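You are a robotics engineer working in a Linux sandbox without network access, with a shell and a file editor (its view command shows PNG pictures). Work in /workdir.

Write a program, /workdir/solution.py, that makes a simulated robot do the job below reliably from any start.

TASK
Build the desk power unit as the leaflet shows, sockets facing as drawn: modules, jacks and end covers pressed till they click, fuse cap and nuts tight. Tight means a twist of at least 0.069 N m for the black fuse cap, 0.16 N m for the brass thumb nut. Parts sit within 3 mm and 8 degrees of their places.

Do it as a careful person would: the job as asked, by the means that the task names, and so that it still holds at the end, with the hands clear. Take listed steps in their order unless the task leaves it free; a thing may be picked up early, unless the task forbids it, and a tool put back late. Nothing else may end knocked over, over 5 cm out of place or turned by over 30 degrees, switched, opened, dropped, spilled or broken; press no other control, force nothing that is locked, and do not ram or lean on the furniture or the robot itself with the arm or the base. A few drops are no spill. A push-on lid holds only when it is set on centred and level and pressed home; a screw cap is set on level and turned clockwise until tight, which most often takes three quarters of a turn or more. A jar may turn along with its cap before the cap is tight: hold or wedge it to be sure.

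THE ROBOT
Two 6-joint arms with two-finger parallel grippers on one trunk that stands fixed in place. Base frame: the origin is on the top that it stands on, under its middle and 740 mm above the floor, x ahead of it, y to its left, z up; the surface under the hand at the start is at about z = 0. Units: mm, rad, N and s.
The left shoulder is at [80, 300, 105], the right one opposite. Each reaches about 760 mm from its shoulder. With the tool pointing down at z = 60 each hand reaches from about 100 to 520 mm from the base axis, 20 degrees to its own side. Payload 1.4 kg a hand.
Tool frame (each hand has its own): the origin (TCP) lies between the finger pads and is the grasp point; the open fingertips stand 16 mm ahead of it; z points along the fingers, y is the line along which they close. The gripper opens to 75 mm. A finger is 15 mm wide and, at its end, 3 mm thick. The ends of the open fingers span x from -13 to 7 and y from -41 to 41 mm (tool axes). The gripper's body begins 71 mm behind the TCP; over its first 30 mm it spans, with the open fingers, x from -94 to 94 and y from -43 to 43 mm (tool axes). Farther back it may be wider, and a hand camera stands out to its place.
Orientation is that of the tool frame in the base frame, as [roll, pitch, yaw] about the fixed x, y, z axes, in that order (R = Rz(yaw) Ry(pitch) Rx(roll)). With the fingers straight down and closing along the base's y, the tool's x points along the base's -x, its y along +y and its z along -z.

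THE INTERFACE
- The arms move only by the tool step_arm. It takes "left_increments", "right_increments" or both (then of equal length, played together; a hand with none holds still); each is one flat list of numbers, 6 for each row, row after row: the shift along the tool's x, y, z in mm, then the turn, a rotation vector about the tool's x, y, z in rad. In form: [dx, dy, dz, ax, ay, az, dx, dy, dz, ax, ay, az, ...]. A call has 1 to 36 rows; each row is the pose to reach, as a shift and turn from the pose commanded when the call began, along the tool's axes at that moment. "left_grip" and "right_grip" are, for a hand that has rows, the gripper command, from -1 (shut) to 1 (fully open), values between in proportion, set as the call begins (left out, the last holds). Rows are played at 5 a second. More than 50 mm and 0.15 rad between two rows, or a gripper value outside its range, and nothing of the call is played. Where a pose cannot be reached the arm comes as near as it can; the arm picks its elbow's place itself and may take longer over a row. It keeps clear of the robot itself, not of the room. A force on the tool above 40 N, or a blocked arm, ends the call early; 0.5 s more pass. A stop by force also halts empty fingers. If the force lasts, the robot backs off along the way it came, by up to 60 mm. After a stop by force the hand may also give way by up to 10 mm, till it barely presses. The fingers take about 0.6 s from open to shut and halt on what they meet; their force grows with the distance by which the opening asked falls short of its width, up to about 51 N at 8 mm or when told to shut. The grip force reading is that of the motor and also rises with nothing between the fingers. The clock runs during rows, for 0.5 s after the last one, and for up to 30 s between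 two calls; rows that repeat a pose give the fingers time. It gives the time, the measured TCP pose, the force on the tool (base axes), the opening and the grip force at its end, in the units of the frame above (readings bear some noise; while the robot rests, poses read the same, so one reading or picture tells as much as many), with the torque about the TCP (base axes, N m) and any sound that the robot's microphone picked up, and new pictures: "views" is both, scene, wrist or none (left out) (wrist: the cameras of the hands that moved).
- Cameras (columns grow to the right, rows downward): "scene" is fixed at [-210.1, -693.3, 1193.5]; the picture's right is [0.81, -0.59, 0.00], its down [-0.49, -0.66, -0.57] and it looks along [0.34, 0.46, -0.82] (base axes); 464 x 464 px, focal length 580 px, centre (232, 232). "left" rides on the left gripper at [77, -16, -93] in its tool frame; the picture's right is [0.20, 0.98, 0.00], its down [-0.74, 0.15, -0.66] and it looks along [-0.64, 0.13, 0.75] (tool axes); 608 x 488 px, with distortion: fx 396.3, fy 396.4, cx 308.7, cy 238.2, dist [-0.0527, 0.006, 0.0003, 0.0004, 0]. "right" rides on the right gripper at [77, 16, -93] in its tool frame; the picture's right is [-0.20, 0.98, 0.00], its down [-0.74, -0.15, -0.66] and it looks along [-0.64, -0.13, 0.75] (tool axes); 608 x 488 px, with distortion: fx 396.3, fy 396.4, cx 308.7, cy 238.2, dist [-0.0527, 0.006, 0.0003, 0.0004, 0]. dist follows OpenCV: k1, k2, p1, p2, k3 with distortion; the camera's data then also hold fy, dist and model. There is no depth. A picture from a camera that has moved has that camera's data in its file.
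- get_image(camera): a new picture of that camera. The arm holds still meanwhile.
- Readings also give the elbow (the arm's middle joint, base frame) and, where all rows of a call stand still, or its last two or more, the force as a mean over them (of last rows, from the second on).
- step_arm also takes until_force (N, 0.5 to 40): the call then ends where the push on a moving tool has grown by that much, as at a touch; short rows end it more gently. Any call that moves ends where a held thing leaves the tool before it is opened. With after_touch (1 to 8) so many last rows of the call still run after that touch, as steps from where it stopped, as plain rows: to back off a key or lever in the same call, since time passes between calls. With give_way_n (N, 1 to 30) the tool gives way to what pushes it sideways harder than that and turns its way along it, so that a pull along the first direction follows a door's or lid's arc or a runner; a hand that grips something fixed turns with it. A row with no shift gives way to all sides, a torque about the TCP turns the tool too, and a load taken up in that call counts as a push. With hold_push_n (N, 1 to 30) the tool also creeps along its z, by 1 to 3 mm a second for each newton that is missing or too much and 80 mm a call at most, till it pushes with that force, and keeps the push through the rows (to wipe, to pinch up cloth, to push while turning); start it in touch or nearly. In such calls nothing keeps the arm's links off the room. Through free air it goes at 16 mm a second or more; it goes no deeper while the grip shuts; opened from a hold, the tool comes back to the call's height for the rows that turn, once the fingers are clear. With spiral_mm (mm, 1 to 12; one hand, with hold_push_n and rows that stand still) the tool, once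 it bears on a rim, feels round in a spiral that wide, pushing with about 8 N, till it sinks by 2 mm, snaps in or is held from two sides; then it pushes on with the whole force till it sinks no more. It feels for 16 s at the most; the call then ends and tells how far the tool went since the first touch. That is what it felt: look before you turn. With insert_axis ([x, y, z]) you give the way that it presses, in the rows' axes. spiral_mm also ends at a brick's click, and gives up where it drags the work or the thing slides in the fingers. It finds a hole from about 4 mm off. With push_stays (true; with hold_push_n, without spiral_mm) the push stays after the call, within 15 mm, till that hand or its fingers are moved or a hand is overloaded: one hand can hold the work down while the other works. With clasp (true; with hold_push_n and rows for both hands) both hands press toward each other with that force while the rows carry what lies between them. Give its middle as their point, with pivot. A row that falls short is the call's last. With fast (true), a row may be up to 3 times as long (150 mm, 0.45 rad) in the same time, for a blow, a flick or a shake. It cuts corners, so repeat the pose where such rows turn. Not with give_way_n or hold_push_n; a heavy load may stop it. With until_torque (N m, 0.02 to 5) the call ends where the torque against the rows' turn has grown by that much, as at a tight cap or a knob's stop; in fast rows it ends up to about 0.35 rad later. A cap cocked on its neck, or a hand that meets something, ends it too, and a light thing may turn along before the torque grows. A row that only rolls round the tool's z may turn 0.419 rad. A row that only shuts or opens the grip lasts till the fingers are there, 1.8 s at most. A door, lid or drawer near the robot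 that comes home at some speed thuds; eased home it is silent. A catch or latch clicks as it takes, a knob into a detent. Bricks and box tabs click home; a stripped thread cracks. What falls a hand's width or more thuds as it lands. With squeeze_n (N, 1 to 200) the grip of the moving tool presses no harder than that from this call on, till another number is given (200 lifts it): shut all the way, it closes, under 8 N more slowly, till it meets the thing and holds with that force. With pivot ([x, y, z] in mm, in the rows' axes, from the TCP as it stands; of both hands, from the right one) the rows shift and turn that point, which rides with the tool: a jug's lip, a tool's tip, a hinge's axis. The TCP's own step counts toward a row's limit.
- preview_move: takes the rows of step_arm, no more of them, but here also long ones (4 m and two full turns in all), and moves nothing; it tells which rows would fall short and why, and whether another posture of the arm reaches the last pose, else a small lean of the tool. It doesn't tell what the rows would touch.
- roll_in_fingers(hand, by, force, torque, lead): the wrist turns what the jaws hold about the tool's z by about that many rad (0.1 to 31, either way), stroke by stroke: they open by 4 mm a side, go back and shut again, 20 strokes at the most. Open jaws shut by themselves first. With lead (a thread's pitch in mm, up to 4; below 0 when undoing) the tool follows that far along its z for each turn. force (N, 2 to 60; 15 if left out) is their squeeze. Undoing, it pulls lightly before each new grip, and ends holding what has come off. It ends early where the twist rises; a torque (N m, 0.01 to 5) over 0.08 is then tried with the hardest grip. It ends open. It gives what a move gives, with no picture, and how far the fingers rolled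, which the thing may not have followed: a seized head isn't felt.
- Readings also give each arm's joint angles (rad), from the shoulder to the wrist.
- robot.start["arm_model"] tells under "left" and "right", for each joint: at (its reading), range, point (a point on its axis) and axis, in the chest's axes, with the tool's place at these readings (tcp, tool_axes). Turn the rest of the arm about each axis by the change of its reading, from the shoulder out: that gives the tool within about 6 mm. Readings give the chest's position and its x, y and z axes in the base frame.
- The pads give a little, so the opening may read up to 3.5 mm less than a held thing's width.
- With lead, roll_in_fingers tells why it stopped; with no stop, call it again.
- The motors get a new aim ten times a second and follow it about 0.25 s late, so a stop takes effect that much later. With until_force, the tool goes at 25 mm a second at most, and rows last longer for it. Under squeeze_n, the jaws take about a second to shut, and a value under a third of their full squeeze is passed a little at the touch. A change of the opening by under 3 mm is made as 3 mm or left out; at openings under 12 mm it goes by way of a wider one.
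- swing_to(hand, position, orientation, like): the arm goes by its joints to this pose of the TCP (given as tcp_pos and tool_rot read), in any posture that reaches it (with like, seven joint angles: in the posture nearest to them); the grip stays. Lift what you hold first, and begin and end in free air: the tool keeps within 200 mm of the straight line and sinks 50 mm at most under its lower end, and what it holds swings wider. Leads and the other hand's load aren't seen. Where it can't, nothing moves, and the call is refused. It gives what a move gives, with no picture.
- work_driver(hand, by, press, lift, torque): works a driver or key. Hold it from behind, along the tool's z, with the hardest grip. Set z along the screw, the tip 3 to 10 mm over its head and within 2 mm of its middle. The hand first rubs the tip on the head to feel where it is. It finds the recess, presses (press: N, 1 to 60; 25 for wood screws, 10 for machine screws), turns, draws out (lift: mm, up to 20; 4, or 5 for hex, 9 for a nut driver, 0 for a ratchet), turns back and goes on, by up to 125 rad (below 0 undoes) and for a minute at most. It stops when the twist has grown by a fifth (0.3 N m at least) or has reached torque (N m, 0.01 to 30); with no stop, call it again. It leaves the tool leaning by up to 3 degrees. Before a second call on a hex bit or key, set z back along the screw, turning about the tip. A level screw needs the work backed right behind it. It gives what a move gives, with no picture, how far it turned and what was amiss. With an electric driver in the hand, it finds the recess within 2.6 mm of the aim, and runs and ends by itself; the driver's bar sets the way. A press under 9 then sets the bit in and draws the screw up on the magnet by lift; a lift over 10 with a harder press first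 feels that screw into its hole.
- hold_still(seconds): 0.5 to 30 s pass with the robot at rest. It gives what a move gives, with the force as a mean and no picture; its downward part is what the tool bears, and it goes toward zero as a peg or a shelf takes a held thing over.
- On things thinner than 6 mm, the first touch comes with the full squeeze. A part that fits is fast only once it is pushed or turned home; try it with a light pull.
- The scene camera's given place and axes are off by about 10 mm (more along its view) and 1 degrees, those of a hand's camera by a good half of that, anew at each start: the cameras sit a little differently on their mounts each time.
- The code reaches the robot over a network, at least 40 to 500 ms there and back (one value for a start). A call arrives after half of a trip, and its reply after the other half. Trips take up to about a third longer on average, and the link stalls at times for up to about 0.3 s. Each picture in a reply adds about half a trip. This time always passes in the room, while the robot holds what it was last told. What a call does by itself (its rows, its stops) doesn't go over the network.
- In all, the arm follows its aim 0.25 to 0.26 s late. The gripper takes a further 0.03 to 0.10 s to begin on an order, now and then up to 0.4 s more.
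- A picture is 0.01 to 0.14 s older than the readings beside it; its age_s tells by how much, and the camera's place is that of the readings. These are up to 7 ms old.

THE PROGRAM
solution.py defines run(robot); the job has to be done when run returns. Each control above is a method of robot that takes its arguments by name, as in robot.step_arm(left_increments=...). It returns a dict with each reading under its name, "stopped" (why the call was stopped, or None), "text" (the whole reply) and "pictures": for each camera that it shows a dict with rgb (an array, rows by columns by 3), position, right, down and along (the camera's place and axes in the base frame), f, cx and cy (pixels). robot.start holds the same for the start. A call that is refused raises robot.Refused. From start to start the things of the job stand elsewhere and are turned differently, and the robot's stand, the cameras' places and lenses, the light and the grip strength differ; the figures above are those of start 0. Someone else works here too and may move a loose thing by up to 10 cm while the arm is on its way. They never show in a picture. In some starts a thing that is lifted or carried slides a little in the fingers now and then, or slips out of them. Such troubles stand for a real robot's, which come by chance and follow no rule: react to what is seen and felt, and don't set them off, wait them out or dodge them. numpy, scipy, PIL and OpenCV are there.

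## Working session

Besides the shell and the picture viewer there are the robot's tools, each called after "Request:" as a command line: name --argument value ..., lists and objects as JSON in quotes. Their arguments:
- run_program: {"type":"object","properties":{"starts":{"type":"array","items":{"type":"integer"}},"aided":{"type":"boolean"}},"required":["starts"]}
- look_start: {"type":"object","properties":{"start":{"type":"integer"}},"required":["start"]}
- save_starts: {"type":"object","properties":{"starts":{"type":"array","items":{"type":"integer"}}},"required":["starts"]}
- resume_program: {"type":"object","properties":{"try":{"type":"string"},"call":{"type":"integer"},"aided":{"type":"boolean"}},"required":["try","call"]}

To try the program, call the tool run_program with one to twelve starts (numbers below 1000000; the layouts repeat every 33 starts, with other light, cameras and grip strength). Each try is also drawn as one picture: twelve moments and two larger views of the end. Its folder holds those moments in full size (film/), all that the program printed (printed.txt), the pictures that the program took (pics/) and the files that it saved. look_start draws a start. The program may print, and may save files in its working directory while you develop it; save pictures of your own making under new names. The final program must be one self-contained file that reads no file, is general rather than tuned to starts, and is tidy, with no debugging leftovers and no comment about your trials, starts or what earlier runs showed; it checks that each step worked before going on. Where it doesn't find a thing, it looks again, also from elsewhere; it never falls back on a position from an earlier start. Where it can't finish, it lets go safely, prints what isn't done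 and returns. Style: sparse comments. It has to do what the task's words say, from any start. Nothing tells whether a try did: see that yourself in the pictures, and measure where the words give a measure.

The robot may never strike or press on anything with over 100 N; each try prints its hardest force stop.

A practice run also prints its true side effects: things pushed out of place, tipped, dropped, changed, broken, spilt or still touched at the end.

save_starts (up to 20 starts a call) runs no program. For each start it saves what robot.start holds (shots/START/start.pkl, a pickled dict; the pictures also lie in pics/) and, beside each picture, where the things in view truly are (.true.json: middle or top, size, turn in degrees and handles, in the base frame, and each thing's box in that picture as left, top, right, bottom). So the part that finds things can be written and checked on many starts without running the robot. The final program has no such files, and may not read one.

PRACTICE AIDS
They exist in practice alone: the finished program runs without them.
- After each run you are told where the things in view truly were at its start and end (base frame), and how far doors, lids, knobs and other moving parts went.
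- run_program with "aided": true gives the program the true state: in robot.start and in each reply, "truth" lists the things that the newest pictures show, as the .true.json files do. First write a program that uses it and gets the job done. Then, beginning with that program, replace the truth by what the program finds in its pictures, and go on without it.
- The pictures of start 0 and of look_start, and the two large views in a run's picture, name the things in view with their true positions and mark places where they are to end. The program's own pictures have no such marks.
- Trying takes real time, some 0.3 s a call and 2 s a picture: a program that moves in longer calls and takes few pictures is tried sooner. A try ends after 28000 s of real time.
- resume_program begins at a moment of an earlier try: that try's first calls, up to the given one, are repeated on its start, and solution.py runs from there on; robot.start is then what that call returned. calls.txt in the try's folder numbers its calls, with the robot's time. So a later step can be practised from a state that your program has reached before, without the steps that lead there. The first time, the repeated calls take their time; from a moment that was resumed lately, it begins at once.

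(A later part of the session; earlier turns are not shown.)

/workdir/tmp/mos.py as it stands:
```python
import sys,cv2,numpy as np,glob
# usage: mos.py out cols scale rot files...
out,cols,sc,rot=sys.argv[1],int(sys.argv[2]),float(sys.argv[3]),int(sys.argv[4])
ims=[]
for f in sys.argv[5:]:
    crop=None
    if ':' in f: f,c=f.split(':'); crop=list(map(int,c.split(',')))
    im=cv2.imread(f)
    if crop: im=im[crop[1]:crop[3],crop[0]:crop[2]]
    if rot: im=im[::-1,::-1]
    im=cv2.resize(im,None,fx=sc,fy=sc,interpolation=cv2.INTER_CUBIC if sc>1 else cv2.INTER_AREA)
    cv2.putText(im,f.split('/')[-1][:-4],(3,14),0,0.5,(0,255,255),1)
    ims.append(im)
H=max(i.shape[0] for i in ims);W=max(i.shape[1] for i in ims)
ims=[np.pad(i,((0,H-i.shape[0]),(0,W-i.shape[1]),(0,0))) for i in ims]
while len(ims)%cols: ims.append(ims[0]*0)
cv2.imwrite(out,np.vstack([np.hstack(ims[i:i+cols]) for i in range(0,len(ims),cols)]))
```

```bash
cd /workdir && cat src/40_arm.py && grep -c "fell short" runs/042*/printed.txt runs/042*/trace.txt 2>/dev/null | grep -v ':0'
```

```text
# ---------------------------------------------------------------- arms

JOINT_AXES = (2, 1, 1, 1, 0, 2)
MASSES = ((1, (0, 0, 132), 1.2), (2, (0, 0, 126), 1.), (3, (0, 0, 0), .45), (4, (0, 0, 0), .45), (5, (0, 0, -76), .7))
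OFFSET_SPREAD = np.array([0.6, 0.8, 0.8, 3, 2.5, 3.5]) * DEG
SAG_SPREAD = np.array([0.08, 0.15, 0.5, 0.8]) * DEG
SLACK = np.array([0.7, 0.7, 0.7, 0.004, 0.004, 0.004])
OPEN, TIP, SPARE, FOOT = 75., 15., 6., (40, 101, 53)


def hand_spheres():
    """Spheres that cover the right hand: centre, radius and the side to which they move as the fingers open."""
    rows = []
    for s, z in itertools.product(BOTH, (TIP, 10, 4, -4, -13, -24, -36, -49, -62)):
        back, thick = np.interp(z, (-49, TIP), (-94, -11)), np.interp(z, (-46, -13, 16), (21, 6.5, 3))
        rows += [(x, s * y, z, 0.03 * (TIP - z), s)
                 for x in np.linspace(back, 7, int((22 - back) / 11)) for y in (0, thick + SPARE)]
    rows += [(x, y, -84, 18, 0) for x in range(-80, 1, 20) for y in (-24, 0, 24)]
    rows += [(-88, y, -56, 8, 0) for y in range(-45, 46, 15)] + [(-44, 0, z, 43, 0) for z in (-125, -165)]
    camera = [(25, 8, -115, 15), (55, 12, -115, 13), (73, 16, -107, 18), (89, 19, -113, 14), (88, 20, -81, 8), (71, 22, -61, 5)]
    return np.array(rows + [(*row, 0) for row in camera])


SPHERES = hand_spheres()


def joint_twists(frames):
    return np.array([adjoint(inv(frames[6]) @ F)[:, 3 + a] for F, a in zip(frames, JOINT_AXES)]).T


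def camera_pose(picture):
    axes = np.array([picture['right'], picture['down'], picture['along']], float).T
    return pose(Rotation.from_matrix(axes).as_matrix(), picture['position'])


def paced(poses, stride=42.):
    """Rows along a closely sampled way, easing in and out."""
    poses = np.asarray(poses)
    turns = Rotation.from_matrix(poses[:, :3, :3])
    cost = np.maximum(norm(np.diff(poses[:, :3, 3], axis=0)) / stride, (turns[:-1].inv() * turns[1:]).magnitude() / 0.14)
    clock = np.r_[0, np.cumsum(cost + 1e-9)]
    n = int(clock[-1] + 2.3)
    speed = np.minimum(np.minimum(0.5 * np.arange(1, n + 1), 0.35 * np.arange(n, 0, -1)), 1)
    speed = np.r_[speed[:n // 2], [1] * int(speed.sum() < clock[-1]), speed[n // 2:]]
    where = np.interp(np.cumsum(speed) / speed.sum() * clock[-1], clock, np.arange(len(poses)))
    index = np.minimum(where.astype(int), len(poses) - 2)
    return [between(poses[i], poses[i + 1], w - i) for i, w in zip(index, where)]


class Rig:
    """The robot's arms, its newest reply and the number of clicks that it has heard."""

    def __init__(self, robot):
        self.robot, self.reply, self.clicks = robot, robot.start, 0
        self.arms = [Arm(self, side) for side in BASES]

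    def step(self, rows, gap=None, **options):
        """Plays each arm's rows, which are poses as the motors read them. Returns why it stopped early, if it did."""
        for arm, poses in rows.items():
            options[arm.side + '_increments'] = np.concatenate([to_twist(inv(arm.command) @ M) for M in poses]).tolist()
            if gap is not None:
                options[arm.side + '_grip'] = float(np.clip(2 * gap / OPEN - 1, -1, 1))
                arm.shut = gap == 0
        try:
            self.reply = self.robot.step_arm(**options)
        except self.robot.Refused as refusal:
            raise Failed(f'a move was refused: {refusal}') from None
        self.clicks += bool(re.search('heard:.*(snap|click)', self.reply['text']))
        for arm, poses in rows.items():
            arm.command = arm.read if re.search('commanded pose (is )?now|out of reach', self.reply['text']) else poses[-1]
            if 'out of reach' in self.reply['text'] and apart(arm.read, poses[-1], 100) > 8:
                return f'the {arm.side} hand fell short'
        return self.reply['stopped']


class Arm:
    """One arm, and what is known of how its hand differs from the readings."""

    def __init__(self, rig, side):
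        self.rig, self.side = rig, side
        self.command = self.read
        self.mount = inv(self.read) @ camera_pose(rig.reply['pictures'][side])
        self.errors, self.slack = Unknown(21), np.zeros(6)
        self.rest = pose(DOWN, BASES[side] + (200, 0, 15))
        self.held = self.hold = self.tone = self.blind = None
        self.bumps, self.shut, mirror = [], False, -np.sign(BASES[side][1])
        self.hand = SPHERES * (1, mirror, 1, 1, mirror)
        ahead = links(side, inverse(side, pose(DOWN, BASES[side] + (340, 0, 25)))[0])
        self.base_play = np.c_[-DOWN @ joint_twists(ahead)[:3] * OFFSET_SPREAD, 2.5 * np.eye(3)]

    def reading(self, name):
        return np.array(self.rig.reply[f'{self.side}_{name}'], float)

    @property
    def read(self):
        return pose(Rotation.from_euler('xyz', self.reading('tool_rot')).as_matrix(), self.reading('tcp_pos'))

    @property
    def joints(self):
        return inverse(self.side, self.read)[0]

    @property
    def gap(self):
        return float(self.reading('finger_gap'))

    @property
    def tool(self):
        return self.truly(self.read)

    @property
    def parked(self):
        return norm((self.tool - self.rest)[:3, 3]) < 30

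    def trim(self, share=0.5):
        """Lets the next move make up for that share of the way by which the hand rests off its command."""
        self.command = between(self.command, self.read, share)

    def play(self, read):
        """How the hand moves with each error: joint offsets, the foot's shift and lean, sag, and the tool's seat."""
        frames = links(self.side, inverse(self.side, read)[0])
        J, foot = joint_twists(frames), adjoint(inv(read) @ shift(*BASES[self.side]))
        load = [sum(0.00981 * mass * np.cross(UP, apply(frames[k], at) - frames[j][:3, 3]) @ frames[j][:3, JOINT_AXES[j]]
                    for k, at, mass in MASSES if k >= j) for j in range(1, 5)]
        play = np.c_[J * OFFSET_SPREAD, np.zeros((6, 3)), foot[:, 3:5] * 0.4 * DEG, J[:, 1:5] * load * SAG_SPREAD,
                     np.diag([1.5, 1.5, 2, 0.009, 0.009, 0.009])]
        play[:, :9] += foot[:, :3] @ self.base_play
        return play

    def tools(self, q):
        """Quickly, for many joint readings: about where the tool truly is."""
        true = forward(self.side, q + self.errors.value[:6] * OFFSET_SPREAD)
        return shift(*self.base_play @ self.errors.value[:9]) @ true

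    def solve(self, tools):
        """Quickly, for many true poses: the joint readings and their room to the limits."""
        q, margin = inverse(self.side, shift(*-self.base_play @ self.errors.value[:9]) @ tools)
        q = q - self.errors.value[:6] * OFFSET_SPREAD
        return q, np.minimum(margin + 0.02, np.minimum(q - LIMITS[0], LIMITS[1] - q).min(-1))

    def truly(self, read):
        rest = self.play(read)[:, 9:] @ self.errors.value[9:] + self.slack
        return self.tools(inverse(self.side, read)[0]) @ from_twist(rest)

    def aim(self, tool):
        """The reading at which the tool truly has this pose."""
        read = forward(self.side, self.solve(tool)[0])
        for _ in range(2):
            read = read @ inv(self.truly(read)) @ tool
        return read

    def raised(self, tool, height):
        """The pose that much higher, away from the shoulder, and leaning outward as far as the arm's reach demands."""
        out = (tool[:3, 3] - BASES[self.side]) * (1, 1, 0)
        spot = tool[:3, 3] + UP * max(height, 0) + unit(out) * max(min(height - 20, 170 - norm(out)), 0)
        leans = Rotation.from_rotvec(np.outer(np.arange(0, 50, 2) * DEG, np.cross(unit(out), UP))).as_matrix()
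        tools = np.array([pose(lean @ tool[:3, :3], spot) for lean in leans])
        return tools[np.argmax(np.minimum(self.solve(tools)[1], 0.02))]

    def hand_at(self, tools, width):
        centres = self.hand[:, :3] @ tools[:, :3, :3].transpose(0, 2, 1) + tools[:, None, :3, 3]
        return centres + self.hand[:, 4:] * (tools[:, :3, 1] * np.reshape(width, (-1, 1)) / 2)[:, None]

    def leeway(self, q, width):
        """How much nearer to its own foot and shoulder the robot would let the hand come."""
        points = self.hand_at(forward(self.side, q), width) - BASES[self.side]
        foot = np.abs(points + BASES[self.side] * UP) - FOOT
        shoulder = norm(points - SHOULDER * np.c_[np.cos(q[:, 0]), np.sin(q[:, 0]), np.zeros(len(q))][:, None]) - 48
        return (np.minimum(outside(foot), shoulder) - self.hand[:, 3]).min(1)

    def spheres(self, q, width):
        """Centres and radii of spheres over the hand and the links, for many joint readings."""
        out = np.c_[np.cos(q[:, 0]), np.sin(q[:, 0]), np.zeros(len(q))][:, None]
        upper, fore, wrist, motor = (out * np.sin(a)[:, None, None] + UP * np.cos(a)[:, None, None]
                                     for a in np.cumsum([q[:, 1], q[:, 2] - BEND, q[:, 3] + BEND, 0 * q[:, 0] - np.pi / 2], 0))
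        arm = (BASES[self.side] + SHOULDER * out + UPPER_ARM * upper * np.c_[[0.5, 0.75, 1, 1, 1, 1, 1, 1]]
               + FOREARM * fore * np.c_[[0, 0, 0, 0.25, 0.5, 0.75, 1, 1]])
        arm[:, -1:] += WRIST * wrist + 67 * motor
        return np.concatenate([self.hand_at(self.tools(q), width), arm], 1), np.r_[SPHERES[:, 3], [48] * 7, 44]

    def anchor(self, view, slack, learn=False):
        """Sets a view where the readings say, free to give by `slack` and, to learn, with the arm's errors."""
        carry = adjoint(inv(self.mount))
        view.place(self.truly(view.read) @ self.mount)
        if learn:
            play = carry @ self.play(view.read)
            view.place(view.pose @ inv(from_twist(play @ self.errors.value)))
            view.free(play, self.errors)
        view.free(carry * slack)

    def view(self):
        """The newest picture of this hand's camera."""
        tool = self.tool
        view = View(self.rig.reply['pictures'][self.side], tool @ self.mount)
        view.arm, view.read = self, self.read
        things = [(FINGERS[s].shape, tool @ shift(y=s * self.gap / 2)) for s in BOTH] + [(PALM, tool)]
        things += [pair for arm in self.rig.arms for pair in zip(LINKS, links(arm.side, arm.joints))]
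        things += [(HAND, arm.read) for arm in self.rig.arms if arm is not self] + [(STAND.shape, np.eye(4))]
        view.hand = [(shape, inv(view.pose) @ at) for shape, at in things]
        return view


runs/042_start348/trace.txt:2
```

```bash
cd /workdir && cat src/65_moves.py
```

```text
# ---------------------------------------------------------------- moving and looking

CRUISE = 85.


class Mover:
    """Takes the hands about without touching anything, and keeps the world up to date from their pictures."""

    def __init__(self, robot):
        self.rig, self.world, self.dice = Rig(robot), World(), np.random.default_rng(0)

    def play(self, arm, rows, gap=None, views=None, **options):
        for first in range(0, len(rows), 36):
            if views and first + 36 >= len(rows):
                options['views'] = views
            stopped = self.rig.step({arm: rows[first:first + 36]}, gap, **options)
            if stopped:
                raise Failed(stopped)

    def wait(self, arm, rows=1, gap=None, **options):
        self.play(arm, [arm.command] * rows, gap, **options)

    def lowest(self, arm, q):
        points, radii = arm.spheres(q, arm.gap)
        low = (points[..., 2] - radii).min(1)
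        if arm.held:
            loads = arm.tools(q) @ arm.hold
            low = np.minimum(low, (loads[:, 2, :3] @ arm.held.shape.points.T).min(1) + loads[:, 2, 3])
        return low

    def way(self, arm, goal):
        """Joint readings from here to the goal: up, across and down."""
        ends = np.array([arm.joints, goal])
        up, down = (arm.solve(arm.raised(tool, CRUISE - low))[0] for tool, low in zip(arm.tools(ends), self.lowest(arm, ends)))
        need = min(self.world.room(arm, np.array([up, down]), arm.gap).min() - 0.5, ROOMY)
        ways, costs = [], []
        for spread in np.linspace(0, 1, 150):
            shares = np.sort(self.dice.uniform(-0.3, 1.3, (2, 6)).clip(0, 1), 0) if spread else np.c_[[1 / 3, 2 / 3]]
            vias = up + (down - up) * shares + spread * self.dice.normal((0, -0.2, 0, 0, 0, 0), 0.35)
            way = np.vstack([np.linspace(a, b, 10) for a, b in itertools.pairwise([up, *vias.clip(*LIMITS * 0.98), down])])
            room = min(self.world.room(arm, way, arm.gap).min(), self.lowest(arm, way).min() - 55)
            if room >= min(need, 2):
                ways.append(way)
                costs.append(np.abs(np.diff(way, axis=0)).max(1).sum() + max(need - room, 0) / 2)
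            if room >= need and (not spread or len(ways) > 5):
                break
        if not ways:
            raise Failed(f'the {arm.side} arm has no free way')
        return np.r_[np.linspace(ends[0], up, 4), ways[np.argmin(costs)], np.linspace(down, goal, 4)]

    def travel(self, arm, tool, gap=None, views=None):
        """Takes the hand to a pose. If it meets something, it backs off and keeps away from there in future."""
        arm.slack = np.zeros(6)
        way = self.way(arm, inverse(arm.side, arm.aim(tool))[0])
        rows = paced([arm.command, *forward(arm.side, way[1:])])
        try:
            self.play(arm, rows + rows[-1:], gap, views)
            if apart(arm.read, arm.command, 100) > 16:
                raise Failed(f'the {arm.side} hand fell short')
        except Failed as trouble:
            if 'held thing' not in str(trouble):
                arm.bumps += [arm.joints, way[-1]]
                back = way[np.argmin(norm(way - arm.joints))::-1][:5]
                self.rig.step({arm: paced([arm.command, *forward(arm.side, back)])})
            raise
        finally:
            arm.trim(np.interp(apart(arm.read, arm.command, 100), (1, 4), (0.2, 1)))

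    def park(self, arm):
        if not arm.parked:
            self.travel(arm, arm.rest)

    def picture(self, arm):
        if arm.side not in self.rig.reply['pictures']:
            self.wait(arm, views='wrist')
        view = arm.view()
        if arm.tone is not None:
            label(view, arm.tone)
        return view

    def outlooks(self, arm, spots, weights):
        """Free poses from which the hand sees these spots well, the best first, each after its worth."""
        q = self.dice.uniform((-1.6, -0.8, 0.9, 0.5, -1.1, -1.95), (1.6, 0.9, 2.4, 1.48, 1.1, 1.95), (5000, 6))
        eyes = arm.tools(q) @ arm.mount
        good = np.flatnonzero((eyes[:, 2, 2] < -0.72) & (np.abs(eyes[:, 2, 3] - 300) < 90))
        good = good[self.lowest(arm, q[good]) > CRUISE]
        good = good[self.world.room(arm, q[good], 0) > 10][:300]
        worth = []
        for eye in eyes[good]:
            arm.blind.place(eye)
            worth.append(weights @ (sharpness(spots - eye[:3, 3]) * arm.blind.label_at(arm.blind.project(spots))))
        worth = worth / (1 + 0.08 * np.abs(q[good] - arm.joints).max(1))
        return [(worth[i], arm, arm.tools(q[good[i]])) for i in np.argsort(-worth)[:4]]

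    def scout(self, weights, arms, least=0.):
        """Takes the picture that shows most of the weighted spots, if it is worth that much."""
        wanted = weights > 0.02 * weights.max()
        choices = [choice for arm in arms for choice in self.outlooks(arm, SPOTS[wanted], weights[wanted])]
        for worth, arm, tool in sorted(choices, key=lambda choice: -choice[0]):
            if worth < least:
                return None
            try:
                self.travel(arm, tool, 0, 'wrist')
                return self.picture(arm)
            except Failed as trouble:
                print('looking from elsewhere:', trouble)
        raise Failed('no place to look from')

    def get_bearings(self):
        """Looks round from above the near part of the top, and learns the cameras' seats and the arms' errors."""
        rig, world, views = self.rig, self.world, []
        shots = {arm: [(rig.reply['pictures'][arm.side], arm.gap)] for arm in rig.arms}
        for gap in OPEN / 2, 0:
            rig.step({arm: [arm.read] * 4 for arm in rig.arms}, gap, views='wrist')
            for arm in rig.arms:
                shots[arm].append((rig.reply['pictures'][arm.side], arm.gap))
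        for arm in rig.arms:
            arm.blind = View(shots[arm][0][0], arm.mount)
            fingers = [(shape, np.eye(4)) for shape in (FINGERS[-1].shape, FINGERS[1].shape, PALM)]
            arm.blind.labels = np.pad(~arm.blind.cover(fingers, 14)[14:-14, 14:-14], 14)
            self.park(arm)
        for arm in rig.arms:
            own, before = [], world.seen.copy()
            for _ in range(6):
                weights = 0.35 ** (world.seen - 0.7 * before) * np.interp(at_cells(world.inside, SPOTS), (-250, 0), (0.1, 1))
                own.append(self.scout(weights * (SPOTS[:, 0] > 60), [arm]))
                own[-1].labels = np.uint8(arm.blind.labels)
                world.note(own[-1])
                shots[arm] = (shots[arm] + [(rig.reply['pictures'][arm.side], arm.gap)])[:5]
            self.park(arm)
            seat_camera(arm, shots[arm], own)
            arm.tone = top_tone(own)
            for view in own:
                label(view, arm.tone)
                arm.anchor(view, SLACK, learn=True)
            views += own
        match_blobs(views)
        for view in views:
            view.place(view.pose)
        world.built = [b for b in [find_long(HOUSING, views, [])] if b]
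        frame = [b for b in [find_long(FRAME, views, world.built)] if b]
        for most, reaches in (1, (12, 6, 3)), (3, (6, 3)):
            world.chart(views)
            world.loose = frame + discover(views, views, world.built + frame, world.on_top, most)
            calibrate(views, world.bodies, reaches)
            world.votes[:] = 0
        world.chart(views)
        world.seen[:] = 0
        for view in views:
            world.note(view)
        return views

    def survey(self):
        world, views = self.world, self.get_bearings()
        for _ in range(16):
            view = self.scout(world.interest(), self.rig.arms, 0 if any(world.short_of(k) for k in LOOSE) else 25)
            if not view:
                break
            views.append(view)
            world.locate(views[-1])
            world.chart(views[-1:])
            world.revise(views)
            world.note(views[-1])
        calibrate(views, world.bodies, (6, 3))
        world.votes[:] = 0
        world.chart(views)
        for view, body in itertools.product(views, world.lying(COVER)):
            orient(view, body, world.bodies)
        return views
```

```bash
cd /workdir && ls runs/045_start449/pics | grep png | tr '\n' ' '; echo; ls runs/045_start448/pics | grep png | tail -12 | tr '\n' ' '; echo; cat runs/045_start449/pics/$(ls runs/045_start449/pics | grep json | tail -1); python3 tmp/mos.py tmp/m.png 4 .6 0 $(ls runs/045_start449/pics/*.png | tail -12) $(ls runs/045_start448/pics/*.png | tail -8); cat src/75_hands.py | sed -n 1,150p
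```

```text
000_left.png 000_right.png 000_scene.png 001_left.png 001_right.png 002_left.png 002_right.png 006_left.png 008_left.png 009_left.png 011_left.png 013_left.png 014_left.png 017_right.png 019_right.png 020_right.png 022_right.png 023_right.png 025_right.png 029_left.png 031_right.png 033_left.png 034_right.png 036_left.png 037_left.png 039_right.png 043_left.png 047_left.png 049_left.png 054_left.png 058_left.png 059_left.png 060_left.png 067_left.png 071_left.png 075_left.png 076_left.png 082_left.png 083_left.png 095_left.png 097_left.png 108_left.png 110_left.png 115_left.png 
090_right.png 093_left.png 097_left.png 098_left.png 099_left.png 107_left.png 110_left.png 114_left.png 115_left.png 118_left.png 119_left.png 121_left.png 
{"position": [203.6, 228.5, 182.4], "right": [-0.9854, 0.1382, 0.0994], "down": [0.1478, 0.9843, 0.096], "along": [-0.0845, 0.1092, -0.9904], "f": 396.3, "cx": 308.7, "cy": 238.2, "fy": 396.4, "dist": [-0.0527, 0.006, 0.0003, 0.0004, 0], "model": "radial", "age_s": 0.053}# ---------------------------------------------------------------- taking and putting down

def slides(moves):
    """Moves of a part between the fingers: across them, along them and about their pads."""
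    return [shift(x, 0, z) @ about((0, 0, 10), turn(y=swing)) for x, z, swing in np.reshape(moves, (-1, 3))]


# A held part has stayed, crept or slipped: where to begin its fit, its spread, the reaches and the score that will do.
SLIPS = [([np.eye(4)], (0.14, 0.4, 0.1, 0.004, 0.004, 0.004), (4, 3), 0.85),
         (slides(np.r_[np.eye(4, 3), -np.eye(3)] * (1.5, 1.5, 0.06)), (0.4, 0.4, 0.6, 0.008, 0.012, 0.008), (6, 3), 0.72),
         (slides(grid((-4, 4), (-6, 0, 6, 12), np.arange(-5, 6) * 0.2)), (3, 0.4, 3, 0.008, 0.1, 0.008), (14, 7, 3), 0)]


def squared(kind, hold):
    """The hold as the fingers force it to be: the part midway between them and flat against them."""
    line = hold[:3, :3] @ unit(hold[1, :3] * (1, 1, 0) if kind.round else hold[1, :3].round())
    hold = about((0, 0, 10), turn(*np.cross(line, (0, 1, 0)))) @ hold
    return shift(y=-apply(hold, kind.shape.centre)[1]) @ hold


class Handler(Mover):
    """Finds parts, takes them and puts them down till a hand holds them as they are needed."""

    def __init__(self, robot):
        super().__init__(robot)
        self.width, self.origin, self.used, self.rebuffs, self.block_tries = 0., None, [], 0, 6

    def glide(self, arm, *tools, stride=14., **options):
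        """Goes straight through these true poses."""
        way = [arm.aim(between(a, b, share)) for a, b in itertools.pairwise((arm.tool, *tools)) for share in (0.5, 1)]
        rows = paced([arm.command] + way, stride)
        self.play(arm, rows + rows[-1:], **options)

    def settle(self, arm, tool, within):
        for _ in range(3):
            miss = apart(arm.tool, tool, arm.held.shape.radius if arm.held else 30)
            if within < miss < 7 and abs(arm.reading('wrist_force')[2]) < 12:
                arm.trim()
                self.glide(arm, tool)

    def rise(self, arm, height, **options):
        self.glide(arm, arm.raised(arm.tool, min(height, 12)), arm.raised(arm.tool, height), **options)

    def make_way(self, arm):
        for other in self.rig.arms:
            if other is not arm:
                self.park(other)

    def look(self, arm):
        view = self.picture(arm)
        if arm.held:
            self.see_load(arm, view)
        self.world.locate(view)
        return view

    def holds(self, arm):
        return max(self.width - 6.5, 2) < arm.gap < self.width + 3.5

    def check_grip(self, arm, body):
        if not self.holds(arm):
            raise Failed(f'the {body.kind.name} is not in the fingers as it should be')

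    def see_load(self, arm, view):
        """Finds how the held part sits in the fingers, and hides it from the rest of the fitting."""
        body, tool, tries = arm.held, arm.tool, []
        self.check_grip(arm, body)
        for starts, spread, reaches, enough in SLIPS:
            for slide in starts:
                body.place(tool @ slide @ squared(body.kind, arm.hold))
                body.loosen(spread, tool[:3, :3])
                score = support(fit([(view, body)], self.world.bodies, reaches))
                doubt = bool(tries) * np.interp(apart(tool @ arm.hold, body.pose), (0, 4, 30), (0.07, 0.11, 0.15))
                gain, area = agreement(view, body, self.world.bodies)
                tries.append((score - doubt, gain / (area + 50), inv(tool) @ body.pose))
            if max(found[0] for found in tries) > enough:
                break
        body.score, _, hold = max(tries, key=lambda found: found[0] + found[1] * (body.kind is not FUSE))
        if body.score < 0.3:
            raise Failed(f'the {body.kind.name} has shifted in the fingers')
        body.place(tool @ hold)
        if body.kind in HOLLOW:
            orient(view, body, [])
        arm.hold = inv(tool) @ body.pose
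        view.hand.append((body.shape, inv(view.pose) @ body.pose))
        view.labels[view.cover([(body.shape, body.pose)], 5)] = HIDDEN

    def inspect(self, body, view):
        """Takes a close look at a lying part. Returns whether it is what and where it was believed to be."""
        def belief(score, guess):
            if guess is body:
                return score + (0.25 if body.kind in HOLLOW else 0.04)
            return score - surplus(guess, world.bodies)

        world, before, centre = self.world, body.pose, body.centre
        world.loose.remove(body)
        scene, guesses = near(world.bodies, centre, 150), [body]
        if body.kind in LOOSE:
            guesses += [Body(body.kind, about(centre, spin) @ before) for spin in spins(4)[1:]]
            guesses += [Body(NUT, before @ about(NUT.shape.centre, turn(y=np.pi)))] * (body.kind is NUT)
            guesses += [guess for blob in blobs(view, unexplained(view, scene))
                        if blob.alone > 0.7 and norm(blob.spot - centre) < 30 for guess in likely(blob)]
        score, best = max(compare(guesses, [view], scene, (12, 6, 3)), key=lambda pair: belief(*pair), default=(0, None))
        if best:
            best.merit, best.score = 1., score
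            world.loose.append(best)
            if best.kind in HOLLOW:
                orient(view, best, scene)
        else:
            world.doubt(centre)
        return best is body and apart(before, body.pose) < 8

    def search(self, views, kind):
        """Takes one more picture in search of a part."""
        world = self.world
        if len(views) > 22:
            raise Failed(f'the {kind.name} is nowhere to be seen')
        if len(views) % 10 == 0:
            world.seen = np.minimum(world.seen, 0)
        views.append(self.scout(world.interest(), self.rig.arms))
        world.locate(views[-1])
        world.chart(views[-1:])
        world.note(views[-1])

    def find_group(self, group):
        """Searches for a long thing and what is joined to it, till it has been seen from end to end."""
        views, kind = [], group[0].kind
        while True:
            self.search(views, kind)
            rough = find_long(kind, views, self.world.bodies)
            if rough:
                ends = apply(rough.pose, np.outer(BOTH, (kind.shape.high[0] + 25, 0, 0)))
                unseen = [end for end in ends if not any(view.label_at(view.project(end)) for view in views)]
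                for end in unseen:
                    self.world.doubt(end)
                if len(views) > (7 if unseen else 2) and fit_group(group, rough.pose, views, self.world.bodies) > 0.4:
                    return group

    def find(self, kind):
        world, views = self.world, []
        if kind is FUSE and self.block_tries and not world.lying(FUSE):
            self.block_tries -= 1
            fuse = Body(FUSE, self.find(BLOCK).pose @ shift(z=5.2))
            world.loose.append(fuse)
        if kind is FRAME and not world.lying(FRAME):
            world.loose += self.find_group([Body(FRAME, np.eye(4))])
        while not world.lying(kind):
            self.search(views, kind)
            world.revise(views)
            if kind is FUSE:
                world.loose += find_fuse(views[-1], world.bodies, world.on_top)
```

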